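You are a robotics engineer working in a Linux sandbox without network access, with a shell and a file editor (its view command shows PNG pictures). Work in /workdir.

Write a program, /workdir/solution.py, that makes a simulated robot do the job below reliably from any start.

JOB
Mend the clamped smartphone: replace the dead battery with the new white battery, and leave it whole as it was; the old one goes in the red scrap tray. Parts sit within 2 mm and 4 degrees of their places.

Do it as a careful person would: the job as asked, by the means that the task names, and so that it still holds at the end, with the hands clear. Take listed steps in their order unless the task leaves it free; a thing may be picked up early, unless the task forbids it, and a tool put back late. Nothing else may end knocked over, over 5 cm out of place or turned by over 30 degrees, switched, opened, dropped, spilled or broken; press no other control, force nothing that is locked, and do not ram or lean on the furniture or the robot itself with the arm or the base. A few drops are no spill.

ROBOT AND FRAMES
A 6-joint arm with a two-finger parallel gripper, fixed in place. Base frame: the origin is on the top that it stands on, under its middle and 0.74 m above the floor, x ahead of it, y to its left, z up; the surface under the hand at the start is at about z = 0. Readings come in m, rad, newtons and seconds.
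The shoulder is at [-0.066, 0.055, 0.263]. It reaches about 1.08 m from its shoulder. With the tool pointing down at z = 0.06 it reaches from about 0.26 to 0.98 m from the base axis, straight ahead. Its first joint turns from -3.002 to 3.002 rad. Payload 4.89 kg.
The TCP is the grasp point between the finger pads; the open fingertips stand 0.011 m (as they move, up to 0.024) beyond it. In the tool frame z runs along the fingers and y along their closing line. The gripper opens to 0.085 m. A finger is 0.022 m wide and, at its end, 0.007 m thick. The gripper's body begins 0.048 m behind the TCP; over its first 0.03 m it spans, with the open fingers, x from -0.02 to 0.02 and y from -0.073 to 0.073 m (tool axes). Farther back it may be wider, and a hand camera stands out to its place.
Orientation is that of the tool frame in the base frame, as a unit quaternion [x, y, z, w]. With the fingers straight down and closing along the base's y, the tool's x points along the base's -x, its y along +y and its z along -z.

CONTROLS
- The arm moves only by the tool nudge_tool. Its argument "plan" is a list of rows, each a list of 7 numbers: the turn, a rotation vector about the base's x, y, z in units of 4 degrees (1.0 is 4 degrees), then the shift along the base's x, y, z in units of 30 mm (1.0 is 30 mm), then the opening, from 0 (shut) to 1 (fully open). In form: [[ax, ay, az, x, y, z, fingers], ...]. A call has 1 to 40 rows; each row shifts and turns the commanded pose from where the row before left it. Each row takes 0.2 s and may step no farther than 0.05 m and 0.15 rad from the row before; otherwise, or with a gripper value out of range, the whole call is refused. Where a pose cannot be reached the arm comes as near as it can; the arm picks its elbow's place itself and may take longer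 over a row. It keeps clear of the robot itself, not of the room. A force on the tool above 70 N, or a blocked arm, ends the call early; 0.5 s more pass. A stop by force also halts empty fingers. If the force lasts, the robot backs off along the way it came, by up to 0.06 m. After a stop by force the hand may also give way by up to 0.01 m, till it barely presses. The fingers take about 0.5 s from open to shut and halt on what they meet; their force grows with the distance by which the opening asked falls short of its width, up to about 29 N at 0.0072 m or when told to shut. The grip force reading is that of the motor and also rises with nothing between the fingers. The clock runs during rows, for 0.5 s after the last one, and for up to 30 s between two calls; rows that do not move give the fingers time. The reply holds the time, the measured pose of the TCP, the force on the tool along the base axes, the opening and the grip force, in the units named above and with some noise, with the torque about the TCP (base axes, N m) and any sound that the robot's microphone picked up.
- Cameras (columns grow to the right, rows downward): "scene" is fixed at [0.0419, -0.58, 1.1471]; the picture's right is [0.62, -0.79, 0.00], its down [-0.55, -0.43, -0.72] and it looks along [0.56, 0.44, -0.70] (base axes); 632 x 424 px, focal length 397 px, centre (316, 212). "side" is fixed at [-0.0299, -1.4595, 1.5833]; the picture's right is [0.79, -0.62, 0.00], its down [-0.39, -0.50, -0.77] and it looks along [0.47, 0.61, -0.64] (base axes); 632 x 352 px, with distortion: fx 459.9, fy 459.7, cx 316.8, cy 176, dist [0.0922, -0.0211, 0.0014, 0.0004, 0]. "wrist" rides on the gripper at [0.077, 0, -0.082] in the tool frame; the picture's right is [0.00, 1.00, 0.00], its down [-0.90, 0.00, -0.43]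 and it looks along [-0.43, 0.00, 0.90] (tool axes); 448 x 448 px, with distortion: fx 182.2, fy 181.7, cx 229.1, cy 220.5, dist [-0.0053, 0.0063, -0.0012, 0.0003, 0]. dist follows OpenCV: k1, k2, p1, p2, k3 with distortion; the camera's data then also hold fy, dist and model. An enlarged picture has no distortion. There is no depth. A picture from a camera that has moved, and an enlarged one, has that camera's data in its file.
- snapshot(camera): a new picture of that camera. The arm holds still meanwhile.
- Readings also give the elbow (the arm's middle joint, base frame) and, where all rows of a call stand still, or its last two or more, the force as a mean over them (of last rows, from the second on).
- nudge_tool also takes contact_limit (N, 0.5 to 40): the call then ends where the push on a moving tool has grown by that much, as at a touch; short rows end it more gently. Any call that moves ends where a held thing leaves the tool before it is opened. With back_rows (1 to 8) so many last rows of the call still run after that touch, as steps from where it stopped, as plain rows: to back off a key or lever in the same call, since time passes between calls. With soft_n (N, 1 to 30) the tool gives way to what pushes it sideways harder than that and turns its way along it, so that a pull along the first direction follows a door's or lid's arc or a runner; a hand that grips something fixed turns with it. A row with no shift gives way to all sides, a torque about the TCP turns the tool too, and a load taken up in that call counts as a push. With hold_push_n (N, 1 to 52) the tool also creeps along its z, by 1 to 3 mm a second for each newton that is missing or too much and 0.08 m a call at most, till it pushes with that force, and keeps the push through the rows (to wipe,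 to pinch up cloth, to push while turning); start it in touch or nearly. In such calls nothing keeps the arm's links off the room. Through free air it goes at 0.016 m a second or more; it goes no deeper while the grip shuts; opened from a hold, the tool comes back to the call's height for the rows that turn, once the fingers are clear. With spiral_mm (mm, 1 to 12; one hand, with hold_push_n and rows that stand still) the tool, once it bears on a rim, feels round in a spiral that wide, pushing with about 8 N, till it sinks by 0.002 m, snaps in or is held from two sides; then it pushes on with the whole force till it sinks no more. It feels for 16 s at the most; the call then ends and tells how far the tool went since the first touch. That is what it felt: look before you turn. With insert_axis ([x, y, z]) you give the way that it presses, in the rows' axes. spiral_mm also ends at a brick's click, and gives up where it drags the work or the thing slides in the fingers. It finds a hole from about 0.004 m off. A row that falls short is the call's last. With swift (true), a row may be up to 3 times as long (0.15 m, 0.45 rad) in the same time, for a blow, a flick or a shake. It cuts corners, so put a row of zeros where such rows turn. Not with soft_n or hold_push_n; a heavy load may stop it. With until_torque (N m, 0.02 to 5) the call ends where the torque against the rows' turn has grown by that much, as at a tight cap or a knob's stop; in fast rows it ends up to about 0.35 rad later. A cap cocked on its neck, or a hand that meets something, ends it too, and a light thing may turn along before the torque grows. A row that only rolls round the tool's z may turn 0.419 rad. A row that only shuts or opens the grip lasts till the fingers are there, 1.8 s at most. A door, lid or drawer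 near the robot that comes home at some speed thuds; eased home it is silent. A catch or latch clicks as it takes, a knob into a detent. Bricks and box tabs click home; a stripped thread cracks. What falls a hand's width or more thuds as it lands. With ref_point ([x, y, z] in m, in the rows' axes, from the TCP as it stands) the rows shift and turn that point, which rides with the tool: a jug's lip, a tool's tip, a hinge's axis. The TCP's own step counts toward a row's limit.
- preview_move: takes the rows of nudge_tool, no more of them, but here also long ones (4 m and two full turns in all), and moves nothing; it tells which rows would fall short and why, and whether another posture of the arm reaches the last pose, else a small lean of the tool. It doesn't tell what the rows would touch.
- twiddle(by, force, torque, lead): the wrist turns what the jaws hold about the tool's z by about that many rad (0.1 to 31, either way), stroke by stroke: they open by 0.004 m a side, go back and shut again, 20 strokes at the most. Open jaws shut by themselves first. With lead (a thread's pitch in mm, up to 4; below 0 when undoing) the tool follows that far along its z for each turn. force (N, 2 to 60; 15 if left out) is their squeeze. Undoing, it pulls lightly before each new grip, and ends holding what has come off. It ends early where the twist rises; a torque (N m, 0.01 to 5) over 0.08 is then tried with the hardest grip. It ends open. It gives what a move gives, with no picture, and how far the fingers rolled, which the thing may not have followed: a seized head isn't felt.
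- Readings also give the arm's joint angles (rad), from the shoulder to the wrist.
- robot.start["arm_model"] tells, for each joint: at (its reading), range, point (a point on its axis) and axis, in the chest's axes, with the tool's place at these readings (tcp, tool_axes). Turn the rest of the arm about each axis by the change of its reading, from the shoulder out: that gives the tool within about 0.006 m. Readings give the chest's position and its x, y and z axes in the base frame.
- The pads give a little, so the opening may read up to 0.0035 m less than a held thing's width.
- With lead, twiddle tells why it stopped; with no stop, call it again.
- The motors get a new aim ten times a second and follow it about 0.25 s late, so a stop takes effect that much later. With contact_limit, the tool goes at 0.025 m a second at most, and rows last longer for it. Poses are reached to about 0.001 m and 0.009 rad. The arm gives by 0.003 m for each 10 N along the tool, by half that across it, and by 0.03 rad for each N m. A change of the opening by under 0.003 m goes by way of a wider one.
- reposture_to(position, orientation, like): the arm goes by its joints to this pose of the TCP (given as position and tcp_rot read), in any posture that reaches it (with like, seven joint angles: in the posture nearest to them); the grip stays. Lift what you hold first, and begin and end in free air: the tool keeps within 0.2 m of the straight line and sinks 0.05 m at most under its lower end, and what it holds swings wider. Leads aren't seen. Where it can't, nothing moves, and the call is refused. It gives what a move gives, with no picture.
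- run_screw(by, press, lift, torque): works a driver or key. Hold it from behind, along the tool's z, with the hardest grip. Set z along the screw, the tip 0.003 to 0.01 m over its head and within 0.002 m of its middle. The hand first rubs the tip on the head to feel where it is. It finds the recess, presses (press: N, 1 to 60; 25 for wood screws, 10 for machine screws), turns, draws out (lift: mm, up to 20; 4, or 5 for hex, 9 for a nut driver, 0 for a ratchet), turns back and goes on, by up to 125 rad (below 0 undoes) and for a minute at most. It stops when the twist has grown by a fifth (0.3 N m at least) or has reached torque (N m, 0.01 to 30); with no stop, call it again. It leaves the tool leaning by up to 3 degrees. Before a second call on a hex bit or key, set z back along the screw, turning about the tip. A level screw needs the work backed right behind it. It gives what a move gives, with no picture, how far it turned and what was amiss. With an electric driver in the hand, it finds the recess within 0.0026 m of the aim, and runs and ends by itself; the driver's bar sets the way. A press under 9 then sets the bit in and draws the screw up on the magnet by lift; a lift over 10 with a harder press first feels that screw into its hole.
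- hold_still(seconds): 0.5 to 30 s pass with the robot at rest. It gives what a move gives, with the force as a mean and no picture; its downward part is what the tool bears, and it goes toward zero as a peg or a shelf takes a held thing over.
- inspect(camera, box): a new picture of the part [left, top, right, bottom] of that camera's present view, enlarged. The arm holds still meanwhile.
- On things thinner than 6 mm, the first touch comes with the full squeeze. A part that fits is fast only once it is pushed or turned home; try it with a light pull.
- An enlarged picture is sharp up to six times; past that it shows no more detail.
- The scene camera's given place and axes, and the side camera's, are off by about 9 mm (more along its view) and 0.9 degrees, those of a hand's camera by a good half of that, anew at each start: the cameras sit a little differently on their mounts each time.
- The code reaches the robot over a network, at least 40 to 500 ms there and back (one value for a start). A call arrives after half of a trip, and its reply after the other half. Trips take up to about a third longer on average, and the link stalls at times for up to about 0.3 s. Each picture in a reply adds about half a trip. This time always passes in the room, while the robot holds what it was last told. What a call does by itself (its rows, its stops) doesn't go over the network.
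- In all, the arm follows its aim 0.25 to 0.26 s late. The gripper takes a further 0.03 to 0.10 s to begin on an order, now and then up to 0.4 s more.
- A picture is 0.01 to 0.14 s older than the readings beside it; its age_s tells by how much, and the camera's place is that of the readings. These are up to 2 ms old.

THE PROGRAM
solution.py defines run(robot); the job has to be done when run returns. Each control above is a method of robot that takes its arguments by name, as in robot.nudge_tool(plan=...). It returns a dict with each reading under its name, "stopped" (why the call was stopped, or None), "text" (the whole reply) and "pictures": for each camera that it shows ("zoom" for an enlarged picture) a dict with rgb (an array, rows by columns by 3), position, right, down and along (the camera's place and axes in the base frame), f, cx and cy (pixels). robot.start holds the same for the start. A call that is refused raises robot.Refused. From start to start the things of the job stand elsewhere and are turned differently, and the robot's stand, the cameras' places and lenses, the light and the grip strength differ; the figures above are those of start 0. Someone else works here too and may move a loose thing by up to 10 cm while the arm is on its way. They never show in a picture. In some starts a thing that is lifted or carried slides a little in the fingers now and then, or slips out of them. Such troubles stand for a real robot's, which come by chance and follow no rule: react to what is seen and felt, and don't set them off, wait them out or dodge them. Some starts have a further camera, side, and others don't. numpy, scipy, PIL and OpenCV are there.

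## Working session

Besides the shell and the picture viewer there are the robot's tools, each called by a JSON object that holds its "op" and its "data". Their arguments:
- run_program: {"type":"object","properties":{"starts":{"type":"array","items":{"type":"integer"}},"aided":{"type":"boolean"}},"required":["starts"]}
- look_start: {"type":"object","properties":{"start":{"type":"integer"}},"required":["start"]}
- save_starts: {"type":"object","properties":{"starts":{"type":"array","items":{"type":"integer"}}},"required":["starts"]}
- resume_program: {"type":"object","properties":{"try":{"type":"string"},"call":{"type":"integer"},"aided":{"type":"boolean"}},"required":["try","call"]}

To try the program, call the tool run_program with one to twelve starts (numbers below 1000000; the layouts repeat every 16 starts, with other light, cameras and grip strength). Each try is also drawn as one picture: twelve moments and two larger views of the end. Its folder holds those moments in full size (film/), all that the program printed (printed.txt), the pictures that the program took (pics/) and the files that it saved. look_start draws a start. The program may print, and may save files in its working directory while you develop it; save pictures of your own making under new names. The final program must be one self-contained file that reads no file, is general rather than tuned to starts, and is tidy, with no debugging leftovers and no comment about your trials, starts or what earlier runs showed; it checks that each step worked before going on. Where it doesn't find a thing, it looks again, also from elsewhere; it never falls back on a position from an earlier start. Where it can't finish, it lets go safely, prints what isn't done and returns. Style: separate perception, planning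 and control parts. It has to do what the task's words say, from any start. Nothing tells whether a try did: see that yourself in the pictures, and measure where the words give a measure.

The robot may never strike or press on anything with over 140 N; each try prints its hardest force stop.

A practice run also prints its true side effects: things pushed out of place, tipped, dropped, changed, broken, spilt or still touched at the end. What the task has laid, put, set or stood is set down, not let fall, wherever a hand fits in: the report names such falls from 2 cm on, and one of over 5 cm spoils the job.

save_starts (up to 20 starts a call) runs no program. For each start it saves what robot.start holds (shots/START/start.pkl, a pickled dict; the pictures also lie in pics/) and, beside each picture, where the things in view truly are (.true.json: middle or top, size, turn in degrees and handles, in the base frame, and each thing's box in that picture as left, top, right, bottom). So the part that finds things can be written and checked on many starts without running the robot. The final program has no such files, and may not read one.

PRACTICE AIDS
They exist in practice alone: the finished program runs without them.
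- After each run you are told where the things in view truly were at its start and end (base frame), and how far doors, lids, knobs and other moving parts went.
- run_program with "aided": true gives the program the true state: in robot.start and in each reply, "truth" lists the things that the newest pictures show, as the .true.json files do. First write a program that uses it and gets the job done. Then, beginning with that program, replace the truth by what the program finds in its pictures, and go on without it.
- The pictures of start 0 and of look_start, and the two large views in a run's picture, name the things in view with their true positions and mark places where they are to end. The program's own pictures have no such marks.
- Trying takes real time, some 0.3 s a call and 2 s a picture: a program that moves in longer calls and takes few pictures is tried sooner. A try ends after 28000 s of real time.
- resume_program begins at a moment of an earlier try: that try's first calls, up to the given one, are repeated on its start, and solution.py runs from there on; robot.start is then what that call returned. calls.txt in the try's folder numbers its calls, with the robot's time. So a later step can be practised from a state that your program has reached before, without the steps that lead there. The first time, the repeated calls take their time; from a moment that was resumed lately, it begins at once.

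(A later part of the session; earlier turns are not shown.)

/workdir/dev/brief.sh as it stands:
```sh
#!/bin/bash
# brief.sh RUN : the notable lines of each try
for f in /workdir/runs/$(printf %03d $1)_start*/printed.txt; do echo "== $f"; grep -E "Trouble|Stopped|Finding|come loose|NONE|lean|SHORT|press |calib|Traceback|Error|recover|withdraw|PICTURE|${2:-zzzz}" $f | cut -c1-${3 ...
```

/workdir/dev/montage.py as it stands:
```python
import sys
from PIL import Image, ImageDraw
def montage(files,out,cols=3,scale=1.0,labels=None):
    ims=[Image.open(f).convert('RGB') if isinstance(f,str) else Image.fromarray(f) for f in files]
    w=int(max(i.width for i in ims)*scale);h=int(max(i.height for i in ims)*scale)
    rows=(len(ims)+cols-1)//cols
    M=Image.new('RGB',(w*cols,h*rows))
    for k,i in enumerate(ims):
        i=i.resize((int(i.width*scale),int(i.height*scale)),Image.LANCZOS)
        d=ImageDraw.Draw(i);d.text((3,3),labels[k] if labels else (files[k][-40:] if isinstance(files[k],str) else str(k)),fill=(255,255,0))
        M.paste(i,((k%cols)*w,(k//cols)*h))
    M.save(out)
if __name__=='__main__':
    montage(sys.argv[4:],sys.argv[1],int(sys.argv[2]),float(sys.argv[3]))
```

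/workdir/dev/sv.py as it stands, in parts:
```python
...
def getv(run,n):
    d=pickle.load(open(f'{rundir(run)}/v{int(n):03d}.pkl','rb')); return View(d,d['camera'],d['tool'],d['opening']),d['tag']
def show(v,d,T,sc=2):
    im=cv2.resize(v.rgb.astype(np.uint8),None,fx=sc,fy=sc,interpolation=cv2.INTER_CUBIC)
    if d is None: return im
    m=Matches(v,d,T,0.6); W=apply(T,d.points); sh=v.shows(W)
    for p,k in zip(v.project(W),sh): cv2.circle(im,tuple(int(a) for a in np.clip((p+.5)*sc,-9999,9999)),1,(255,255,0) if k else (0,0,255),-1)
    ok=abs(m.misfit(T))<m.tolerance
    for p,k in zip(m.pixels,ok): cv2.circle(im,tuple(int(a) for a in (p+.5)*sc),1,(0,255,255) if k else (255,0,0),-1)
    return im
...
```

{"op": "run_program", "data": {"starts": [8,5,2,3,4,6,7,9], "aided": true}}

```text
start 8: the program ran to its end; ended at 435 s after 305 calls; force stops 0; side effects: none; picture: runs/030_start8/film.png
truly, at the start (base frame, m): white battery middle [0.278, -0.358, 0.017], turned -64.0 degrees; camera cover plate middle [0.328, -0.204, 0.032], turned -90.0 degrees; green back cover middle [0.28, -0.204, 0.036], turned -90.0 degrees; red scrap tray top [0.239, -0.523, 0.003], turned -79.0 degrees; red scrap tray middle [0.239, -0.523, 0.012], turned -79.0 degrees; battery rest middle [0.272, -0.361, 0.007], turned -64.0 degrees
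truly, at the end (base frame, m): white battery middle [0.275, -0.204, 0.028], turned -90.0 degrees; camera cover plate middle [0.328, -0.204, 0.032], turned -90.0 degrees; green back cover middle [0.28, -0.204, 0.036], turned -90.0 degrees; dead battery middle [0.24, -0.524, 0.007], turned -79.0 degrees; red scrap tray top [0.239, -0.523, 0.003], turned -79.0 degrees; battery rest middle [0.272, -0.361, 0.007], turned -64.0 degrees; red scrap tray middle [0.239, -0.523, 0.012], turned -79.0 degrees; leaflet middle [0.507, -0.146, 0.133], turned -105.0 degrees
[0.351, -0.653, 0.011] -90.0 tilt 0
  pick back cover t=349.6 call=248 cpu=13
    unreachable ['[ 119.81 -177.09   33.8 ] yaw -0.00 tilt']
    spots [array([ 452., -101.]), array([ 524., -101.])]
    sight back cover: v50 q 0.94 [449.39  71.6    6.93] yaw 0.00 tilt [0.12 0.07] TRUE [0.351, -0.653, 0.011] -90.0 tilt 0
    feel short -0.2 lateral [-0.13 -0.47] F [ 0.16 -0.01 -0.1 ]
    fingers 22 -> 30.9 ff 32.8 F [ 0.01 -0.2   0.15] z 33.7
    sight back cover: v51 q 0.95 [449.32  71.28  48.46] yaw 0.02 tilt [0.13 0.09] TRUE [0.351, -0.653, 0.053] -90.0 tilt 0
    held [-0.22  0.2  -0.07] [ 0.1  -0.07 -0.12] ff 32.8
  seat  t=383.6 call=272 cpu=13
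    sight back cover: v52 q 0.95 [ 2.49  1.29 47.44] yaw -0.03 tilt [0.05 0.  ] TRUE [0.281, -0.206, 0.052] -90.0 tilt 0
    held [-0.19 -0.13  0.16] [ 0.04  0.01 -0.07] ff 32.8
    sight back cover: v53 q 0.95 [ 0.47 -0.51 40.13] yaw -0.05 tilt [0.04 0.  ] TRUE [0.279, -0.204, 0.044] -90.0 tilt 0
    held [-0.16 -0.03  0.07] [ 0.02  0.02 -0.07] ff 32.9
      [405.3] [ 0.42 -8.34 59.8 ] yaw -0.07 tilt [-0.23 -0.46] F [0.3 0.5 1.7] T [0.01, 0.01, -0.01] o 0.0309  stopped in row 10: the force on the tool changed by as much  
    feel short 3.9 lateral [ 0.31 -0.58] F [0.3 0.5 1.7]
    sight back cover: v54 q 0.95 [ 0.72 -0.17 32.92] yaw -0.02 tilt [-0.22 -0.22] TRUE [0.28, -0.204, 0.037] -90.0 tilt 0
    held [-0.19 -0.07  0.11] [ 0.16  0.05 -0.07] ff 32.0
    fingers 41 -> 40.7 ff 0.0 F [-0.11 -0.06  0.35] z 59.8
  press back cover t=411.5 call=288 cpu=13
    sight back cover: v55 q 0.95 [ 0.25 -0.26 32.99] yaw 0.00 tilt [ 0.09 -0.01] TRUE [0.28, -0.204, 0.037] -90.0 tilt 0
      [418.5] [ 1.02 -7.54 71.2 ] yaw -0.07 tilt [ 0.11 -0.  ] F [ 0.  -0.5  1.2] T [-0.05, 0.02, -0.02] o 0.0038 ['snap'] stopped in row 16: the force on the tool changed by as much  
    feel short 5.1 lateral [-0.46 -1.02] F [ 0.  -0.5  1.2]
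  locate back cover t=420.6 call=293 cpu=14
    sight back cover: v56 q 0.94 [-0.04  0.04 31.91] yaw 0.02 tilt [ 0.14 -0.04] TRUE [0.28, -0.204, 0.036] -90.0 tilt 0
Done: fit the back cover.
  locate scrap tray t=424.4 call=297 cpu=14
    sight scrap tray: v57 q 1.00 [319.28 -40.78  23.5 ] yaw 10.61 tilt [0. 0.] TRUE [0.239, -0.523, 0.012] -79.0 tilt 0
  locate dead battery t=428.6 call=300 cpu=14
    sight dead battery: v58 q 0.97 [321.43 -45.61   7.91] yaw 10.47 tilt [-0.39 -0.85] TRUE [0.24, -0.524, 0.007] -79.0 tilt 0
Done: leave the dead battery in the scrap tray.
  withdraw  t=431.2 call=303 cpu=14

start 5: the program ran to its end; ended at 582 s after 588 calls; force stops 0; side effects: none; picture: runs/030_start5/film.png
truly, at the start (base frame, m): white battery middle [0.198, -0.42, 0.017], turned -75.0 degrees; camera cover plate middle [0.228, -0.254, 0.032], turned -90.0 degrees; green back cover middle [0.18, -0.254, 0.036], turned -90.0 degrees; red scrap tray top [0.184, -0.56, 0.003], turned -88.0 degrees; red scrap tray middle [0.184, -0.56, 0.012], turned -88.0 degrees; leaflet middle [0.417, -0.296, 0.133], turned -95.0 degrees; battery rest middle [0.192, -0.422, 0.007], turned -75.0 degrees; steel tweezers middle [0.455, -0.674, 0.002], turned -70.0 degrees
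truly, at the end (base frame, m): white battery middle [0.198, -0.42, 0.017], turned -75.0 degrees; camera cover plate middle [0.093, -0.444, 0.003], turned -90.0 degrees; green back cover middle [0.181, -0.698, 0.011], turned -90.0 degrees; dead battery middle [0.172, -0.328, 0.007], turned -90.0 degrees; red scrap tray top [0.184, -0.56, 0.003], turned -88.0 degrees; battery rest middle [0.192, -0.422, 0.007], turned -75.0 degrees; red scrap tray middle [0.184, -0.56, 0.012], turned -88.0 degrees; leaflet middle [0.417, -0.296, 0.133], turned -95.0 degrees
[ 154.48 -172.81   20.77] yaw -0.00 tilt']
    unreachable ['[ 226.48 -168.95   20.77] yaw -0.00 tilt']
    unreachable ['[ 286.49 -207.5    20.77] yaw -0.00 tilt']
    spots [array([ 310., -133.])]
    unreachable ['[ 30.   9. 100.] yaw -0.00 tilt [0. 0.]', '[ -3.33 -13.11  42.77] yaw -0.00 tilt [0']
    unreachable ['[ 29.94  10.12 100.  ] yaw -0.00 tilt [0', '[ -3.33 -12.09  42.74] yaw -0.00 tilt [0']
    lean -6.0
    sight dead battery: v71 q 0.98 [ 73.73 -14.29   9.5 ] yaw -0.10 tilt [ 9.95 -0.1 ] TRUE [0.172, -0.328, 0.007] -90.0 tilt 10
      [550.9] [77.6  -8.91 29.6 ] yaw 0.37 tilt [10.13  5.95] F [-0.2 -0.4  0.8] T [0.04, 0.02, -0.04] o 0.0663  stopped in row 12: the force on the tool changed by as much  
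    feel short 4.3 lateral [ 0.38 -0.31] F [-0.2 -0.4  0.8]
Trouble with the dead battery: the fingers met something on the way down.
  recover  t=550.9 call=556 cpu=16
    fingers 71 -> 71.3 ff 0.0 F [ 0.49 -1.82 -0.18] z 29.6
  locate scrap tray t=554.3 call=558 cpu=16
    sight scrap tray: v72 q 1.00 [306.51   3.92  23.5 ] yaw -178.37 tilt [0. 0.] TRUE [0.184, -0.56, 0.012] -88.0 tilt 0
  locate dead battery t=558.3 call=562 cpu=16
    sight dead battery: v73 q 0.97 [ 73.99 -14.57   8.66] yaw -0.10 tilt [ 9.16 -0.57] 
  pick dead battery t=561.4 call=565 cpu=16
    unreachable ['[  86.42 -155.08   20.77] yaw -0.00 tilt']
    unreachable ['[ 154.41 -173.81   20.77] yaw -0.00 tilt']
    unreachable ['[ 226.4  -169.82   20.77] yaw -0.00 tilt']
    unreachable ['[ 286.49 -208.25   20.77] yaw -0.00 tilt']
    spots [array([ 310., -133.])]
    unreachable ['[ 30.   9. 100.] yaw -0.00 tilt [0. 0.]', '[ -3.33 -13.11  42.77] yaw -0.00 tilt [0']
    unreachable ['[ 29.94  10.12 100.  ] yaw -0.00 tilt [0', '[ -3.33 -12.09  42.74] yaw -0.00 tilt [0']
    lean -6.0
    sight dead battery: v74 q 0.98 [ 73.86 -14.44   9.33] yaw -0.10 tilt [ 9.92 -0.12] TRUE [0.172, -0.328, 0.007] -90.0 tilt 10
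      [578.2] [77.   -8.61 29.7 ] yaw 0.48 tilt [10.12  5.96] F [ 0.  -1.   0.5] T [0.02, -0.01, 0.0] o 0.0664  stopped in row 14: the force on the tool changed by as much  
    feel short 4.5 lateral [0.1  0.44] F [ 0.  -1.   0.5]
Trouble with the dead battery: the fingers met something on the way down.
Stopped: no attempt to put the dead battery in the scrap tray worked. Not done: put the dead battery in the scrap tray; fit the new battery; fit the camera cover plate; fit the back cover; leave the dead battery in the scrap tray.
  withdraw  t=578.2 call=585 cpu=17

start 2: the program ran to its end; ended at 564 s after 472 calls; force stops 0; side effects: none; picture: runs/030_start2/film.png
truly, at the start (base frame, m): white battery middle [0.525, 0.295, 0.017], turned -3.0 degrees; camera cover plate middle [0.354, 0.328, 0.032], turned 0.0 degrees; green back cover middle [0.354, 0.28, 0.036], turned 0.0 degrees; red scrap tray top [0.673, 0.334, 0.003], turned 12.0 degrees; battery rest middle [0.524, 0.289, 0.007], turned -3.0 degrees
truly, at the end (base frame, m): white battery middle [0.525, 0.295, 0.017], turned -3.0 degrees; camera cover plate middle [0.468, 0.195, 0.003], turned 0.0 degrees; green back cover middle [0.235, 0.281, 0.011], turned 0.0 degrees; dead battery middle [0.419, 0.288, 0.008], turned 1.0 degrees; red scrap tray top [0.673, 0.334, 0.003], turned 12.0 degrees; battery rest middle [0.524, 0.289, 0.007], turned -3.0 degrees; red scrap tray middle [0.673, 0.334, 0.012], turned 12.0 degrees; leaflet middle [0.258, 0.53, 0.133], turned -7.0 degrees
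lt [11.99 -0.16] TRUE [0.419, 0.288, 0.008] 1.0 tilt 12
      [507.0] [71.36 14.89 39.6 ] yaw 0.72 tilt [12.32 -0.01] F [0.4 1.  0.3] T [-0.01, -0.02, 0.02] o 0.0665  stopped in row 2: the force on the tool changed by as much a 
    feel short 13.9 lateral [-0.02  0.27] F [0.4 1.  0.3]
Trouble with the dead battery: the fingers met something on the way down.
  recover  t=507.0 call=423 cpu=13
    fingers 72 -> 71.0 ff 0.1 F [0.12 0.13 0.28] z 39.6
  locate scrap tray t=510.5 call=425 cpu=13
    sight scrap tray: v63 q 1.00 [319.16  53.56  23.5 ] yaw -168.18 tilt [0. 0.] TRUE [0.673, 0.334, 0.012] 12.0 tilt 0
  locate dead battery t=514.9 call=429 cpu=13
    sight dead battery: v64 q 0.97 [65.6   2.32  9.47] yaw 0.70 tilt [10.56 -0.46] 
  pick dead battery t=518.4 call=432 cpu=13
    spots [array([  -1., -163.]), array([  71., -167.]), array([ 143., -167.])]
    sight dead battery: v65 q 1.00 [65.44  2.16 10.43] yaw 0.77 tilt [11.79  0.05] TRUE [0.419, 0.288, 0.008] 1.0 tilt 12
      [532.9] [ 71.3  -22.91  38.8 ] yaw 0.64 tilt [12.33 -0.02] F [0.9 0.3 3.4] T [-0.01, 0.1, 0.0] o 0.0669  stopped in row 3: the force on the tool changed by as much a 
    feel short 13.2 lateral [0.09 0.44] F [0.9 0.3 3.4]
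Trouble with the dead battery: the fingers met something on the way down.
  recover  t=532.9 call=446 cpu=13
    fingers 72 -> 71.4 ff 0.1 F [0.38 0.15 0.45] z 38.1
  locate scrap tray t=536.6 call=448 cpu=13
    sight scrap tray: v66 q 1.00 [318.92  53.58  23.5 ] yaw -168.18 tilt [0. 0.] TRUE [0.673, 0.334, 0.012] 12.0 tilt 0
  locate dead battery t=541.0 call=452 cpu=14
    sight dead battery: v67 q 0.97 [65.49  1.91  9.28] yaw 0.70 tilt [10.55 -0.43] 
  pick dead battery t=544.5 call=455 cpu=14
    spots [array([  -1., -160.]), array([  71., -165.]), array([ 143., -169.])]
    sight dead battery: v68 q 1.00 [65.25  2.13 10.55] yaw 0.74 tilt [11.87 -0.06] TRUE [0.419, 0.288, 0.008] 1.0 tilt 12
      [560.2] [70.22 -9.31 34.5 ] yaw 0.72 tilt [11.85 -0.18] F [ 0.8  0.3 -0.1] T [0.0, 0.03, 0.06] o 0.0662  stopped in row 9: the force on the tool changed by as much a 
    feel short 8.7 lateral [-0.73  0.25] F [ 0.8  0.3 -0.1]
Trouble with the dead battery: the fingers met something on the way down.
Stopped: no attempt to put the dead battery in the scrap tray worked. Not done: put the dead battery in the scrap tray; fit the new battery; fit the camera cover plate; fit the back cover; leave the dead battery in the scrap tray.
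  withdraw  t=560.2 call=469 cpu=14

start 3: the program ran to its end; ended at 460 s after 302 calls; force stops 0; side effects: none; picture: runs/030_start3/film.png
truly, at the start (base frame, m): white battery middle [0.476, 0.334, 0.017], turned -4.0 degrees; camera cover plate middle [0.354, 0.328, 0.032], turned 0.0 degrees; green back cover middle [0.354, 0.28, 0.036], turned 0.0 degrees; red scrap tray top [0.625, 0.219, 0.003], turned 2.0 degrees; leaflet middle [0.428, 0.526, 0.133], turned -3.0 degrees; battery rest middle [0.476, 0.328, 0.007], turned -4.0 degrees
truly, at the end (base frame, m): white battery middle [0.354, 0.275, 0.028], turned 0.0 degrees; camera cover plate middle [0.354, 0.328, 0.032], turned 1.0 degrees; green back cover middle [0.354, 0.28, 0.036], turned 0.0 degrees; dead battery middle [0.626, 0.22, 0.007], turned 2.0 degrees; red scrap tray top [0.625, 0.219, 0.003], turned 2.0 degrees; battery rest middle [0.476, 0.328, 0.007], turned -4.0 degrees; red scrap tray middle [0.625, 0.219, 0.012], turned 2.0 degrees; leaflet middle [0.428, 0.526, 0.133], turned -3.0 degrees
02, 0.02] o 0.0307  stopped in row 10: the force on the tool changed by as much  
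    feel short 4.0 lateral [ 0.41 -0.04] F [-0.7 -0.1  1. ]
    sight back cover: v52 q 0.90 [ 0.14 -0.51 33.28] yaw 0.10 tilt [-0.15 -0.53] TRUE [0.354, 0.279, 0.037] 0.0 tilt 1
    held [-0.07 -0.17  0.49] [-0.2  -0.39  0.1 ] ff 30.5
    sight back cover: v53 q 0.95 [ 0.76  0.12 39.14] yaw 0.06 tilt [-0.34 -0.6 ] TRUE [0.355, 0.28, 0.044] 0.0 tilt 1
    held [ 0.   -0.47  0.65] [-0.27 -0.26  0.12] ff 31.0
    sight back cover: v54 q 0.94 [-0.96  0.28 40.08] yaw 0.06 tilt [ 0.11 -0.29] TRUE [0.353, 0.28, 0.044] 0.0 tilt 0
    held [ 0.01 -0.47  0.66] [-0.26 -0.28  0.1 ] ff 30.5
      [418.0] [-0.29 -8.63 60.5 ] yaw 0.21 tilt [-0.16 -0.  ] F [0.5 0.3 0.3] T [-0.04, 0.01, 0.03] o 0.0307  stopped in row 10: the force on the tool changed by as much  
    feel short 4.0 lateral [0.18 0.28] F [0.5 0.3 0.3]
    sight back cover: v55 q 0.95 [-0.32 -0.25 33.29] yaw 0.09 tilt [ 0.21 -0.63] TRUE [0.354, 0.279, 0.038] 0.0 tilt 1
    held [-0.09 -0.09  0.5 ] [-0.57 -0.44  0.06] ff 31.3
    sight back cover: v56 q 0.89 [-0.24 -0.17 39.66] yaw 0.07 tilt [ 0.05 -0.74] TRUE [0.354, 0.279, 0.044] 0.0 tilt 1
    held [ 0.02 -0.31  0.65] [-0.69 -0.28  0.08] ff 30.9
    sight back cover: v57 q 0.95 [ 0.63  0.11 40.4 ] yaw 0.01 tilt [-0.02  0.24] TRUE [0.355, 0.28, 0.045] 0.0 tilt 0
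    held [-0.01 -0.36  0.66] [-0.68 -0.26  0.14] ff 31.0
      [435.1] [-0.09 -8.03 59.2 ] yaw 0.21 tilt [-0.32  0.81] F [ 0.6  1.7 -3.6] T [0.0, -0.01, -0.02] o 0.0307 ['snap'] stopped in row 12: the force on the tool changed by as much  
    feel short 2.7 lateral [-0.3   0.07] F [ 0.6  1.7 -3.6]
    sight back cover: v58 q 0.88 [-0.09  0.01 31.91] yaw 0.06 tilt [ 0.15 -0.02] TRUE [0.354, 0.28, 0.036] 0.0 tilt 0
    held [-0.08 -0.04  0.49] [-0.72 -0.45  0.14] ff 30.9
    fingers 41 -> 40.6 ff 0.1 F [-0.1  -0.09 -0.04] z 59.2
  locate back cover t=444.5 call=290 cpu=12
    sight back cover: v59 q 0.94 [ 0.1  -0.09 32.03] yaw 0.03 tilt [ 0.09 -0.14] TRUE [0.354, 0.28, 0.036] 0.0 tilt 0
Done: fit the back cover.
  locate scrap tray t=448.6 call=294 cpu=12
    sight scrap tray: v60 q 1.00 [270.37 -61.31  23.5 ] yaw 2.24 tilt [0. 0.] TRUE [0.625, 0.219, 0.012] 2.0 tilt 0
  locate dead battery t=452.8 call=297 cpu=13
    sight dead battery: v61 q 0.98 [272.01 -66.79   8.57] yaw 2.01 tilt [-0.43 -0.44] TRUE [0.626, 0.22, 0.007] 2.0 tilt 0
Done: leave the dead battery in the scrap tray.
  withdraw  t=455.8 call=300 cpu=13

start 4: the program ran to its end; ended at 537 s after 499 calls; force stops 0; side effects: none; picture: runs/030_start4/film.png
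truly, at the start (base frame, m): white battery middle [0.468, 0.296, 0.017], turned 13.0 degrees; camera cover plate middle [0.304, 0.328, 0.032], turned 0.0 degrees; green back cover middle [0.304, 0.28, 0.036], turned 0.0 degrees; red scrap tray top [0.62, 0.227, 0.003], turned 15.0 degrees; battery rest middle [0.469, 0.29, 0.007], turned 13.0 degrees; leaflet middle [0.239, 0.519, 0.133], turned 11.0 degrees; red scrap tray middle [0.62, 0.227, 0.012], turned 15.0 degrees
truly, at the end (base frame, m): white battery middle [0.375, 0.282, 0.008], turned -4.0 degrees; camera cover plate middle [0.189, 0.307, 0.004], turned 0.0 degrees; green back cover middle [0.406, 0.066, 0.011], turned 0.0 degrees; dead battery middle [0.62, 0.229, 0.007], turned 15.0 degrees; red scrap tray top [0.621, 0.227, 0.003], turned 15.0 degrees; battery rest middle [0.469, 0.29, 0.007], turned 13.0 degrees; red scrap tray middle [0.621, 0.227, 0.012], turned 15.0 degrees; leaflet middle [0.239, 0.519, 0.133], turned 11.0 degrees
 v65 q 0.93 [71.21 -3.1   9.76] yaw -3.69 tilt [10.1  -0.15] TRUE [0.375, 0.282, 0.008] -4.0 tilt 10
  pick new battery t=477.8 call=439 cpu=17
    spots [array([ 195., -104.]), array([ 196., -176.]), array([ 264., -199.])]
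    sight new battery: v66 q 0.92 [71.27 -2.67  8.67] yaw -3.75 tilt [ 9.86 -0.61] TRUE [0.375, 0.282, 0.008] -4.0 tilt 10
      [492.2] [76.95  9.26 34.3 ] yaw -3.61 tilt [10.24 -0.55] F [ 1.9 -0.2  0.5] T [0.03, 0.05, 0.04] o 0.0659  stopped in row 7: the force on the tool changed by as much a 
    feel short 10.3 lateral [-0.14 -0.4 ] F [ 1.9 -0.2  0.5]
Trouble with the new battery: the fingers met something on the way down.
  recover  t=492.2 call=454 cpu=17
    fingers 71 -> 71.4 ff 0.0 F [ 1.86 -0.31 -0.28] z 34.3
  locate new battery t=495.4 call=456 cpu=17
    sight new battery: v67 q 0.92 [71.01 -3.31  9.9 ] yaw -3.68 tilt [10.12 -0.18] TRUE [0.375, 0.282, 0.008] -4.0 tilt 10
  pick new battery t=498.4 call=460 cpu=18
    spots [array([ 196., -104.]), array([ 196., -176.]), array([ 264., -200.])]
    sight new battery: v68 q 0.95 [71.03 -2.85  8.92] yaw -3.72 tilt [ 9.87 -0.24] TRUE [0.375, 0.282, 0.008] -4.0 tilt 10
      [512.5] [ 75.11 -15.45  35.9 ] yaw -3.93 tilt [ 9.68 -0.32] F [-0.4 -0.6  0.3] T [-0.03, 0.0, 0.0] o 0.066  stopped in row 5: the force on the tool changed by as much a 
    feel short 11.6 lateral [-0.25 -0.18] F [-0.4 -0.6  0.3]
Trouble with the new battery: the fingers met something on the way down.
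  recover  t=512.5 call=475 cpu=18
    fingers 71 -> 71.3 ff 0.2 F [-0.19  0.18 -0.18] z 35.9
  locate new battery t=515.8 call=477 cpu=18
    sight new battery: v69 q 0.93 [70.91 -3.17  9.47] yaw -3.67 tilt [10.2  -0.12] TRUE [0.375, 0.282, 0.008] -4.0 tilt 10
  pick new battery t=518.9 call=481 cpu=18
    spots [array([ 193., -106.]), array([ 193., -178.]), array([ 261., -197.])]
    sight new battery: v70 q 0.94 [71.17 -2.49  8.81] yaw -3.71 tilt [ 9.86 -0.31] TRUE [0.375, 0.282, 0.008] -4.0 tilt 10
      [533.3] [ 74.62 -16.95  34.5 ] yaw -3.93 tilt [ 9.68 -0.48] F [ 1.8  0.7 -0.3] T [0.0, -0.02, 0.01] o 0.0662  stopped in row 7: the force on the tool changed by as much a 
    feel short 10.2 lateral [1.26 0.1 ] F [ 1.8  0.7 -0.3]
Trouble with the new battery: the fingers met something on the way down.
Stopped: no attempt to fit the new battery worked. Not done: fit the new battery; fit the camera cover plate; fit the back cover; leave the dead battery in the scrap tray.
  withdraw  t=533.3 call=496 cpu=18

start 6: the program ran to its end; ended at 324 s after 285 calls; force stops 0; side effects: none; picture: runs/030_start6/film.png
truly, at the start (base frame, m): white battery middle [0.45, 0.186, 0.017], turned 0.0 degrees; camera cover plate middle [0.304, 0.228, 0.032], turned 0.0 degrees; green back cover middle [0.304, 0.18, 0.036], turned 0.0 degrees; red scrap tray top [0.632, 0.19, 0.003], turned 12.0 degrees; battery rest middle [0.45, 0.18, 0.007], turned 0.0 degrees; red scrap tray middle [0.632, 0.19, 0.012], turned 12.0 degrees
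truly, at the end (base frame, m): white battery middle [0.304, 0.175, 0.028], turned 0.0 degrees; camera cover plate middle [0.304, 0.228, 0.032], turned 0.0 degrees; green back cover middle [0.304, 0.18, 0.036], turned 0.0 degrees; dead battery middle [0.632, 0.19, 0.007], turned 12.0 degrees; red scrap tray top [0.632, 0.19, 0.003], turned 12.0 degrees; battery rest middle [0.45, 0.18, 0.007], turned 0.0 degrees; red scrap tray middle [0.632, 0.19, 0.012], turned 12.0 degrees; leaflet middle [0.242, 0.416, 0.133], turned 7.0 degrees
04, -0.01, -0.02] o 0.0036 ['snap'] stopped in row 16: the force on the tool changed by as much  
    feel short 5.0 lateral [-0.49  0.36] F [ 0.   0.1 -0.8]
  locate camera cover plate t=268.8 call=234 cpu=11
    sight camera cover plate: v50 q 0.94 [ 0.04 48.28 30.58] yaw -0.23 tilt [-0.63 -2.14] TRUE [0.304, 0.228, 0.032] 0.0 tilt 0
Done: fit the camera cover plate.
  locate back cover t=271.2 call=238 cpu=11
    sight back cover: v51 q 0.90 [ 115.94 -146.66    6.81] yaw 0.02 tilt [-0.08  0.04] TRUE [0.42, 0.033, 0.011] 0.0 tilt 0
  pick back cover t=273.9 call=241 cpu=11
    spots [array([ 216., -145.])]
    sight back cover: v52 q 0.95 [ 116.   -146.48    6.77] yaw -0.01 tilt [0.02 0.07] TRUE [0.42, 0.033, 0.011] 0.0 tilt 0
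    feel short -0.3 lateral [-0.04 -0.17] F [ 0.22 -0.11  0.23]
    fingers 22 -> 30.8 ff 38.9 F [ 0.19 -0.13  0.47] z 33.5
    sight back cover: v53 q 0.96 [ 115.9  -145.38   49.07] yaw -0.01 tilt [-0.04  0.04] TRUE [0.42, 0.034, 0.053] 0.0 tilt 0
    held [-0.21 -0.48 -0.37] [0.33 0.34 0.2 ] ff 38.6
  seat  t=298.4 call=260 cpu=11
    sight back cover: v54 q 0.96 [ 0.09 -2.12 49.38] yaw 0.00 tilt [-0.06  0.29] TRUE [0.304, 0.178, 0.053] 0.0 tilt 0
    held [-0.28 -0.53 -0.43] [0.37 0.26 0.16] ff 38.8
    sight back cover: v55 q 0.96 [ 0.07  0.74 39.76] yaw -0.01 tilt [-0.01  0.28] TRUE [0.304, 0.18, 0.044] 0.0 tilt 0
    held [-0.28 -0.69 -0.3 ] [0.38 0.22 0.18] ff 38.5
      [307.2] [-0.32 -8.62 58.4 ] yaw 0.20 tilt [ 0.41 -0.57] F [ 1.8  2.3 -2.9] T [0.02, -0.04, 0.03] o 0.0308 ['snap'] stopped in row 10: the force on the tool changed by as much  
    feel short 2.9 lateral [-0.09  0.05] F [ 1.8  2.3 -2.9]
    sight back cover: v56 q 0.96 [-0.11 -0.15 31.88] yaw -0.02 tilt [-0.    0.08] TRUE [0.304, 0.18, 0.036] 0.0 tilt 0
    held [-0.21 -0.51 -0.29] [0.59 0.43 0.21] ff 38.5
    fingers 41 -> 41.5 ff 0.0 F [-0.22  0.04  0.11] z 58.4
  locate back cover t=313.9 call=273 cpu=11
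    sight back cover: v57 q 0.93 [ 0.12 -0.11 31.9 ] yaw -0.00 tilt [ 0.01 -0.03] TRUE [0.304, 0.18, 0.036] 0.0 tilt 0
Done: fit the back cover.
  locate scrap tray t=316.5 call=277 cpu=11
    sight scrap tray: v58 q 1.00 [327.49   9.77  23.5 ] yaw 12.48 tilt [0. 0.] TRUE [0.632, 0.19, 0.012] 12.0 tilt 0
  locate dead battery t=319.8 call=280 cpu=11
    sight dead battery: v59 q 0.97 [329.     4.11   7.91] yaw 12.25 tilt [-0.9  -0.81] TRUE [0.632, 0.19, 0.007] 12.0 tilt 0
Done: leave the dead battery in the scrap tray.
  withdraw  t=321.4 call=283 cpu=12

start 7: the program ran to its end; ended at 391 s after 303 calls; force stops 0; side effects: none; picture: runs/030_start7/film.png
truly, at the start (base frame, m): white battery middle [0.411, 0.277, 0.017], turned -14.0 degrees; camera cover plate middle [0.254, 0.328, 0.032], turned 0.0 degrees; green back cover middle [0.254, 0.28, 0.036], turned 0.0 degrees; red scrap tray top [0.56, 0.203, 0.003], turned -20.0 degrees; leaflet middle [0.313, 0.531, 0.133], turned -10.0 degrees; amber tape roll middle [-0.166, 0.575, 0.01], turned 0.0 degrees
truly, at the end (base frame, m): white battery middle [0.254, 0.275, 0.028], turned 0.0 degrees; camera cover plate middle [0.254, 0.328, 0.032], turned 0.0 degrees; green back cover middle [0.254, 0.28, 0.036], turned 0.0 degrees; dead battery middle [0.56, 0.203, 0.007], turned -20.0 degrees; red scrap tray top [0.56, 0.203, 0.003], turned -20.0 degrees; battery rest middle [0.41, 0.271, 0.007], turned -14.0 degrees; red scrap tray middle [0.56, 0.203, 0.012], turned -20.0 degrees; leaflet middle [0.313, 0.531, 0.133], turned -10.0 degrees
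0.277, 0.044] 0.0 tilt 0
    held [-0.19 -1.94  0.  ] [ 0.26 -0.42 -0.09] ff 38.1
    sight back cover: v53 q 0.95 [ 0.13  0.31 39.82] yaw -0.31 tilt [ 0.04 -0.16] TRUE [0.254, 0.28, 0.044] 0.0 tilt 0
    held [-0.17 -1.96  0.  ] [ 0.28 -0.4  -0.1 ] ff 37.8
      [345.2] [-0.48 -8.62 60.3 ] yaw -0.27 tilt [-0.32  0.  ] F [ 1.  -0.8 -0.1] T [0.0, 0.01, 0.03] o 0.0306  stopped in row 10: the force on the tool changed by as much  
    feel short 4.5 lateral [-1.36  0.28] F [ 1.  -0.8 -0.1]
    sight back cover: v54 q 0.94 [-0.32  1.   33.32] yaw -0.11 tilt [0.12 1.2 ] TRUE [0.254, 0.281, 0.037] 0.0 tilt 1
    held [-0.19 -2.19 -0.03] [ 1.28 -0.42 -0.12] ff 38.7
    sight back cover: v55 q 0.95 [ 0.69  0.67 39.6 ] yaw -0.14 tilt [0.15 1.19] TRUE [0.255, 0.28, 0.044] 0.0 tilt 1
    held [-0.22 -2.15 -0.  ] [ 1.26 -0.41 -0.14] ff 38.4
    sight back cover: v56 q 0.95 [-0.8  -0.1  40.15] yaw 0.33 tilt [-0.03 -0.19] TRUE [0.253, 0.279, 0.044] 0.0 tilt 0
    held [-0.22 -2.13 -0.02] [ 1.27 -0.41 -0.12] ff 38.1
      [364.6] [ 0.32 -9.22 59.8 ] yaw -0.11 tilt [-0.32 -1.3 ] F [-1.3 -1.3  1.7] T [-0.01, 0.05, -0.02] o 0.0306  stopped in row 11: the force on the tool changed by as much  
    feel short 4.0 lateral [-1.   -0.57] F [-1.3 -1.3  1.7]
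    sight back cover: v57 q 0.96 [ 0.5   0.94 32.89] yaw -0.03 tilt [-0.05  0.18] TRUE [0.254, 0.28, 0.037] 0.0 tilt 0
    held [-0.15 -2.25  0.08] [ 1.53 -0.26 -0.1 ] ff 37.7
    fingers 41 -> 41.0 ff 0.0 F [-0.29 -0.21 -0.08] z 60.0
  press back cover t=370.0 call=286 cpu=11
    sight back cover: v58 q 0.93 [ 0.44  0.63 33.11] yaw 0.00 tilt [-0.01  0.11] TRUE [0.254, 0.28, 0.037] 0.0 tilt 0
      [376.3] [-0.48 -6.12 71.8 ] yaw 0.21 tilt [0.08 0.08] F [-0.2 -0.3 -0.1] T [0.05, 0.01, -0.02] o 0.0033 ['snap'] stopped in row 16: the force on the tool changed by as much  
    feel short 5.7 lateral [-1.88  0.48] F [-0.2 -0.3 -0.1]
  locate back cover t=378.4 call=291 cpu=11
    sight back cover: v59 q 0.95 [-0.04  0.02 31.96] yaw -0.03 tilt [-0.08  0.09] TRUE [0.254, 0.28, 0.036] 0.0 tilt 0
Done: fit the back cover.
  locate scrap tray t=381.7 call=295 cpu=11
    sight scrap tray: v60 q 1.00 [306.14 -77.31  23.5 ] yaw 160.18 tilt [0. 0.] TRUE [0.56, 0.203, 0.012] -20.0 tilt 0
  locate dead battery t=385.2 call=298 cpu=12
    sight dead battery: v61 q 0.97 [303.49 -81.79   7.39] yaw -19.81 tilt [ 0.33 -1.3 ] TRUE [0.56, 0.203, 0.007] -20.0 tilt 0
Done: leave the dead battery in the scrap tray.
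  withdraw  t=387.5 call=301 cpu=12

start 9: the program ran to its end; ended at 339 s after 276 calls; force stops 0; side effects: none; picture: runs/030_start9/film.png
truly, at the start (base frame, m): white battery middle [0.403, 0.305, 0.017], turned -32.0 degrees; camera cover plate middle [0.254, 0.328, 0.032], turned 0.0 degrees; green back cover middle [0.254, 0.28, 0.036], turned 0.0 degrees; red scrap tray top [0.591, 0.336, 0.003], turned -26.0 degrees; leaflet middle [0.182, 0.533, 0.133], turned 12.0 degrees; battery rest middle [0.4, 0.299, 0.007], turned -32.0 degrees
truly, at the end (base frame, m): white battery middle [0.254, 0.275, 0.028], turned 0.0 degrees; camera cover plate middle [0.254, 0.328, 0.032], turned 1.0 degrees; green back cover middle [0.254, 0.28, 0.036], turned 0.0 degrees; dead battery middle [0.591, 0.334, 0.007], turned -26.0 degrees; red scrap tray top [0.591, 0.336, 0.003], turned -26.0 degrees; battery rest middle [0.4, 0.299, 0.007], turned -32.0 degrees; red scrap tray middle [0.591, 0.336, 0.012], turned -26.0 degrees; leaflet middle [0.182, 0.533, 0.133], turned 12.0 degrees
 1.0 tilt 0
    held [ 0.93 -1.12  0.8 ] [-0.06  2.11  1.18] ff 26.8
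    fingers 25 -> 24.9 ff 0.1 F [ 0.    0.07 -0.28] z 56.4
  locate camera cover plate t=274.7 call=222 cpu=10
    sight camera cover plate: v45 q 0.94 [ 0.05 48.12 30.76] yaw 0.20 tilt [-0.94 -1.82] TRUE [0.254, 0.328, 0.032] 1.0 tilt 0
Done: fit the camera cover plate.
  locate back cover t=277.5 call=226 cpu=10
    sight back cover: v46 q 0.88 [ 119.65 -137.1     7.08] yaw 0.05 tilt [-0.02  0.08] TRUE [0.374, 0.143, 0.011] 0.0 tilt 0
  pick back cover t=280.5 call=229 cpu=10
    spots [array([ 220., -127.]), array([ 292., -127.])]
    sight back cover: v47 q 0.92 [ 119.57 -137.23    6.97] yaw 0.06 tilt [0.02 0.17] TRUE [0.374, 0.143, 0.011] 0.0 tilt 0
    feel short 0.0 lateral [ 0.03 -0.19] F [ 0.    0.36 -0.12]
    fingers 22 -> 30.8 ff 26.9 F [ 0.15  0.03 -0.09] z 33.3
    sight back cover: v48 q 0.95 [ 118.96 -136.72   48.49] yaw 0.06 tilt [0.12 0.03] TRUE [0.374, 0.143, 0.053] 0.0 tilt 0
    held [ 0.15 -0.35 -0.49] [ 0.27 -0.09  0.41] ff 26.7
  seat  t=305.6 call=248 cpu=11
    sight back cover: v49 q 0.92 [ 1.45 -1.89 49.85] yaw 0.12 tilt [0.4 0.1] TRUE [0.256, 0.278, 0.054] 0.0 tilt 0
    held [ 0.   -0.38 -0.47] [ 0.34 -0.37  0.33] ff 26.6
    sight back cover: v50 q 0.93 [-0.61  0.31 39.91] yaw 0.10 tilt [0.2  0.14] TRUE [0.253, 0.28, 0.044] 0.0 tilt 0
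    held [ 0.06 -0.69 -0.33] [ 0.39 -0.36  0.27] ff 26.6
      [319.4] [-0.24 -8.42 58.3 ] yaw 0.32 tilt [-0.32 -0.16] F [-0.2  0.5 -3.8] T [-0.01, -0.1, 0.01] o 0.0308 ['snap'] stopped in row 10: the force on the tool changed by as much  
    feel short 2.8 lateral [-0.3   0.28] F [-0.2  0.5 -3.8]
    sight back cover: v51 q 0.95 [-0.27 -0.01 31.89] yaw 0.02 tilt [-0.    0.08] TRUE [0.254, 0.28, 0.036] 0.0 tilt 0
    held [ 0.03 -0.44 -0.4 ] [ 0.35 -0.26  0.37] ff 27.1
    fingers 41 -> 41.4 ff 0.0 F [-0.18 -0.2   0.1 ] z 58.3
  locate back cover t=326.8 call=264 cpu=11
    sight back cover: v52 q 0.93 [ 0.01 -0.29 32.16] yaw -0.00 tilt [-0.14 -0.02] TRUE [0.254, 0.28, 0.036] 0.0 tilt 0
Done: fit the back cover.
  locate scrap tray t=329.7 call=268 cpu=11
    sight scrap tray: v53 q 1.00 [337.39  54.46  23.5 ] yaw -25.98 tilt [0. 0.] TRUE [0.591, 0.336, 0.012] -26.0 tilt 0
  locate dead battery t=333.4 call=271 cpu=11
    sight dead battery: v54 q 0.92 [334.46  48.39   7.98] yaw -25.63 tilt [ 1.43 -3.23] TRUE [0.591, 0.334, 0.007] -26.0 tilt 0
Done: leave the dead battery in the scrap tray.
  withdraw  t=335.4 call=274 cpu=11
```

```bash
cd /workdir; dev/brief.sh 30 "left the tool" 200 | grep -v "lean -\|recover\|met something" | head -70; for s in 5 2 4; do echo == $s; grep -n -B7 -A6 "slipped" runs/030_start$s/printed.txt | cut -c1-200 | head -40; done
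```

```text
== /workdir/runs/030_start2/printed.txt
  calib 7 mount [ 1.43 -1.44 -4.75] [ 0.77  0.24 -0.18] phone [354.26 279.89  32.  ] 0.1 misfit 0.075 TRUE [0.354, 0.28, 0.036] 0.0 tilt 0
      [158.7] [57.54 -0.38 61.3 ] yaw 1.85 tilt [0.56 0.25] F [ 0.  -1.   0.1] T [0.0, 0.01, 0.01] o 0.0463  stopped in row 5: the held thing left the tool; the commande 
Trouble with the dead battery: it slipped out of the fingers.
    sight dead battery: NONE
Trouble with the dead battery: a move was stopped (stopped in row 15: the force on the tool changed by as much as was asked; the commanded pose now lies on the row's line, as far along as the tool got
Stopped: no attempt to put the dead battery in the scrap tray worked. Not done: put the dead battery in the scrap tray; fit the new battery; fit the camera cover plate; fit the back cover; leave the d
  withdraw  t=560.2 call=469 cpu=14
== /workdir/runs/030_start3/printed.txt
  calib 7 mount [-0.37  1.46 -6.66] [ 0.39  0.11 -0.42] phone [353.97 280.03  32.  ] 0.11 misfit 0.113 TRUE [0.354, 0.28, 0.036] 0.0 tilt 0
  press new battery t=284.2 call=185 cpu=10
  withdraw  t=455.8 call=300 cpu=13
== /workdir/runs/030_start4/printed.txt
  calib 7 mount [1.02 4.38 3.12] [0.26 0.5  0.2 ] phone [304.42 279.93  32.  ] -0.14 misfit 0.086 TRUE [0.304, 0.28, 0.036] 0.0 tilt 0
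      [142.4] [258.5  -49.61  62.8 ] yaw 12.23 tilt [-0.05  0.48] F [-0.5  0.5 -0.3] T [0.01, 0.03, 0.0] o 0.0464  stopped in row 16: the held thing left the tool; the command 
Trouble with the dead battery: it slipped out of the fingers.
    sight dead battery: NONE
      [231.2] [53.89 -4.8  62.  ] yaw 4.11 tilt [ 0.82 -0.13] F [-0.1 -0.1 -0.3] T [0.01, 0.02, 0.02] o 0.0465  stopped in row 8: the held thing left the tool; the commande 
Trouble with the new battery: it slipped out of the fingers.
    sight new battery: NONE
Stopped: no attempt to fit the new battery worked. Not done: fit the new battery; fit the camera cover plate; fit the back cover; leave the dead battery in the scrap tray.
  withdraw  t=533.3 call=496 cpu=18
== /workdir/runs/030_start5/printed.txt
  calib 7 mount [6.81 7.84 1.89] [ 0.41 -0.09 -0.36] phone [ 180.08 -254.08   32.  ] -89.91 misfit 0.082 TRUE [0.18, -0.254, 0.036] -90.0 tilt 0
      [166.6] [107.21  -5.26  62.1 ] yaw 0.71 tilt [-0.03  6.18] F [-0.6 -0.4 -0.1] T [0.0, -0.01, 0.01] o 0.0464  stopped in row 7: the held thing left the tool; the commande 
Trouble with the dead battery: it slipped out of the fingers.
    sight dead battery: NONE
      [296.7] [ 81.08 -21.91  69.1 ] yaw 1.06 tilt [ 8.84 13.68] F [ 0.08 -0.25  0.32] T [-0.04, -0.01, 0.03] o 0.046  stopped in row 13: the held thing left the tool; the command 
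Trouble with the dead battery: it slipped out of the fingers.
    sight dead battery: NONE
Stopped: no attempt to put the dead battery in the scrap tray worked. Not done: put the dead battery in the scrap tray; fit the new battery; fit the camera cover plate; fit the back cover; leave the d
  withdraw  t=578.2 call=585 cpu=17
== /workdir/runs/030_start6/printed.txt
  calib 7 mount [ 6.09  0.69 15.35] [-0.05  0.16  0.18] phone [304.22 180.12  32.  ] -0.04 misfit 0.087 TRUE [0.304, 0.18, 0.036] 0.0 tilt 0
  press new battery t=204.4 call=177 cpu=9
  press camera cover plate t=260.5 call=229 cpu=10
  withdraw  t=321.4 call=283 cpu=12
== /workdir/runs/030_start7/printed.txt
  calib 7 mount [ 4.77 -6.29 -5.62] [ 0.44 -0.33 -0.01] phone [254.09 279.92  32.  ] -0.05 misfit 0.087 TRUE [0.254, 0.28, 0.036] 0.0 tilt 0
  press new battery t=240.8 call=186 cpu=9
  press back cover t=370.0 call=286 cpu=11
  withdraw  t=387.5 call=301 cpu=12
== /workdir/runs/030_start8/printed.txt
  calib 7 mount [-0.9  -1.13  5.69] [-0.3  -0.07  0.07] phone [ 279.84 -203.98   32.  ] -90.05 misfit 0.112 TRUE [0.28, -0.204, 0.036] -90.0 tilt 0
  press new battery t=268.7 call=190 cpu=11
  press camera cover plate t=331.7 call=236 cpu=12
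  press back cover t=411.5 call=288 cpu=13
  withdraw  t=431.2 call=303 cpu=14
== /workdir/runs/030_start9/printed.txt
  calib 7 mount [1.05 3.05 1.45] [0.17 0.46 0.53] phone [254.12 279.92  32.  ] 0.16 misfit 0.105 TRUE [0.254, 0.28, 0.036] 0.0 tilt 0
  press new battery t=221.1 call=178 cpu=9
  withdraw  t=335.4 call=274 cpu=11
== 5
77-    feel short -0.2 lateral [-0.08  0.23] F [0.   0.   0.02]
78-      [161.8] [-0.1  -8.68 46.7 ] yaw 0.25 tilt [-0.12  6.06] F [ 0.01 -0.35  1.09] T [0.04, 0.0, 0.01] o 0.0555 ['pop']  
79-    fingers 46 -> 55.5 ff 27.5 F [ 0.01 -0.35  1.09] z 46.7
80-    sight dead battery: v28 q 0.96 [ -0.56 -10.64  46.75] yaw 0.15 tilt [ 0.17 -0.4 ] TRUE [0.176, -0.254, 0.044] -90.0 tilt 0
81-    held [ 0.03  2.57 -0.04] [-6.57 -0.2   0.1 ] ff 27.9
82-  scrap  t=163.9 call=146 cpu=6
83-      [166.6] [107.21  -5.26  62.1 ] yaw 0.71 tilt [-0.03  6.18] F [-0.6 -0.4 -0.1] T [0.0, -0.01, 0.01] o 0.0464  stopped in row 7: the held thing left the tool; the commande 
84:Trouble with the dead battery: it slipped out of the fingers.
85-  recover  t=166.6 call=148 cpu=6
86-    fingers 65 -> 65.4 ff 0.1 F [-0.33 -0.03  0.15] z 62.2
87-  locate scrap tray t=170.0 call=150 cpu=6
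88-    sight scrap tray: v29 q 1.00 [306.44   3.87  23.5 ] yaw -178.37 tilt [0. 0.] TRUE [0.184, -0.56, 0.012] -88.0 tilt 0
89-  locate dead battery t=174.1 call=154 cpu=7
90-    search v30 dead battery n3 r0.02: q 0.46 [ 82.96 -19.18  14.06] yaw -53.01 tilt [ 0.5  10.45]
--
158-    unreachable ['[ 30.55  -2.07 100.  ] yaw -0.00 tilt [ ', '[ -3.39 -23.23  44.15] yaw -0.00 tilt [ ']
159-    lean -14.0
160-    sight dead battery: v42 q 0.98 [ 77.67 -16.17   8.81] yaw -0.19 tilt [ 9.12 -0.12] TRUE [0.17, -0.332, 0.007] -90.0 tilt 9
161-      [291.6] [ 81.08 -21.11  26.  ] yaw 1.06 tilt [ 8.84 13.68] F [ 0.4 -2.7  0.4] T [0.04, 0.01, -0.07] o 0.0658  stopped in row 2: the force on the tool changed by as much a 
162-    feel short 0.4 lateral [-0.18 -0.65] F [ 0.4 -2.7  0.4]
163-    fingers 46 -> 55.0 ff 28.0 F [ 0.43 -1.36  3.17] z 27.1
164-      [296.7] [ 81.08 -21.91  69.1 ] yaw 1.06 tilt [ 8.84 13.68] F [ 0.08 -0.25  0.32] T [-0.04, -0.01, 0.03] o 0.046  stopped in row 13: the held thing left the tool; the command 
165:Trouble with the dead battery: it slipped out of the fingers.
166-  recover  t=296.7 call=279 cpu=11
167-    fingers 65 -> 65.3 ff 0.0 F [-0.04 -0.22 -0.08] z 69.1
168-  locate scrap tray t=300.3 call=281 cpu=11
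169-    sight scrap tray: v43 q 1.00 [306.37   4.02  23.5 ] yaw -178.36 tilt [0. 0.] TRUE [0.184, -0.56, 0.012] -88.0 tilt 0
170-  locate dead battery t=303.9 call=285 cpu=11
171-    search v44 dead battery n3 r0.02: q 0.57 [ 72.15 -25.81   9.53] yaw 161.26 tilt [ 7.56 -1.95]
== 2
58-    feel short -0.0 lateral [-0.31 -0.81] F [-0.09  0.    0.21]
59-    fingers 46 -> 55.4 ff 19.0 F [-0.93 -0.09  1.4 ] z 46.3
60-      [156.3] [  0.22 -10.59  63.4 ] yaw -0.02 tilt [ 0.16 -0.  ] F [-0.14  0.02 -0.23] T [-0.01, 0.03, 0.02] o 0.0554 ['pop']  
61-    sight dead battery: v25 q 0.98 [  0.08 -10.75  47.34] yaw 0.04 tilt [-0.13 -0.44] TRUE [0.354, 0.275, 0.045] 0.0 tilt 0
62-    held [0.17 0.28 0.28] [-0.39  0.36 -0.11] ff 19.2
63-  scrap  t=156.3 call=120 cpu=6
64-      [158.7] [57.54 -0.38 61.3 ] yaw 1.85 tilt [0.56 0.25] F [ 0.  -1.   0.1] T [0.0, 0.01, 0.01] o 0.0463  stopped in row 5: the held thing left the tool; the commande 
65:Trouble with the dead battery: it slipped out of the fingers.
66-  recover  t=158.7 call=122 cpu=6
67-    fingers 65 -> 65.3 ff 0.0 F [ 0.01  0.13 -0.15] z 61.5
68-  locate scrap tray t=162.3 call=124 cpu=6
69-    sight scrap tray: v26 q 1.00 [318.92  53.41  23.5 ] yaw -168.18 tilt [0. 0.] TRUE [0.673, 0.334, 0.012] 12.0 tilt 0
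70-  locate dead battery t=166.8 call=128 cpu=6
71-    search v27 dead battery n3 r0.02: q 0.69 [65.58 -8.87  8.32] yaw -178.98 tilt [ 8.88 -0.56]
== 4
57-    feel short -0.5 lateral [-0.07  0.42] F [-0.02 -0.42  0.27]
58-      [136.2] [ -0.2  -10.83  45.1 ] yaw 0.30 tilt [0.08 0.08] F [-0.15  0.05  0.94] T [0.02, 0.0, -0.01] o 0.0553 ['pop']  
59-    fingers 46 -> 55.3 ff 28.2 F [-0.15  0.05  0.94] z 45.1
60-    sight dead battery: v24 q 0.91 [ -0.22 -11.63  47.4 ] yaw 0.07 tilt [ 0.18 -0.31] TRUE [0.304, 0.274, 0.045] 0.0 tilt 0
61-    held [-0.52  0.08 -0.68] [-0.61 -0.15  0.31] ff 27.9
62-  scrap  t=138.2 call=117 cpu=5
63-      [142.4] [258.5  -49.61  62.8 ] yaw 12.23 tilt [-0.05  0.48] F [-0.5  0.5 -0.3] T [0.01, 0.03, 0.0] o 0.0464  stopped in row 16: the held thing left the tool; the command 
64:Trouble with the dead battery: it slipped out of the fingers.
65-  recover  t=142.4 call=119 cpu=5
66-    fingers 65 -> 65.0 ff 0.1 F [ 0.18  0.05 -0.13] z 62.8
67-  locate scrap tray t=145.7 call=121 cpu=5
68-    sight scrap tray: v25 q 0.86 [316.43 -52.3   23.5 ] yaw 14.75 tilt [0. 0.] TRUE [0.62, 0.227, 0.012] 15.0 tilt 0
69-  locate dead battery t=148.9 call=125 cpu=5
70-    search v26 dead battery n3 r0.02: q 0.30 [238.25 -61.58  18.15] yaw -77.86 tilt [1.52 3.23]
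--
100-    feel short -0.3 lateral [-0.79 -0.6 ] F [ 0.11 -0.38 -0.33]
101-    fingers 46 -> 55.4 ff 28.3 F [0.08 0.06 0.45] z 34.4
102-    search v39 new battery n3 r0.02: q 0.62 [165.95  11.64  44.78] yaw 12.45 tilt [-2.88  3.65]
103-    sight new battery: v40 q 0.83 [165.77  11.48  46.34] yaw 13.08 tilt [-1.41 -0.44] TRUE [0.468, 0.296, 0.044] 13.0 tilt 2
104-    held [-0.14  0.45 -0.4 ] [-0.08  1.21  0.17] ff 28.2
105-  seat  t=227.8 call=189 cpu=12
106-      [231.2] [53.89 -4.8  62.  ] yaw 4.11 tilt [ 0.82 -0.13] F [-0.1 -0.1 -0.3] T [0.01, 0.02, 0.02] o 0.0465  stopped in row 8: the held thing left the tool; the commande 
107:Trouble with the new battery: it slipped out of the fingers.
108-  recover  t=231.2 call=191 cpu=12
109-    fingers 65 -> 65.1 ff 0.1 F [-0.07  0.21  0.04] z 61.9
110-  locate new battery t=234.5 call=193 cpu=12
111-    search v41 new battery n3 r0.02: q 0.26 [ 54.09 -11.88  40.84] yaw -93.92 tilt [4.68 1.36]
112-    sight new battery: NONE
113-    search v42 new battery n4 r0.14: q 0.79 [71.69 -3.68  9.08] yaw -3.34 tilt [12.27 -1.61]
```

```bash
cd /workdir; python3 - <<'EOF'
import sys; sys.path.insert(0,'/workdir/dev')
from sv import *
ims=[]
for run,n in (('30_2',28),('30_2',68),('30_4',42),('30_4',65),('30_4',70),('30_5',31)):
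    v,tag=getv(run,n); ims.append(show(v,None,None))
montage(ims,'/tmp/m.png',3,0.6,['2:28','2:68','4:42','4:65','4:70','5:31'])
EOF
```

```text
(no output)
```

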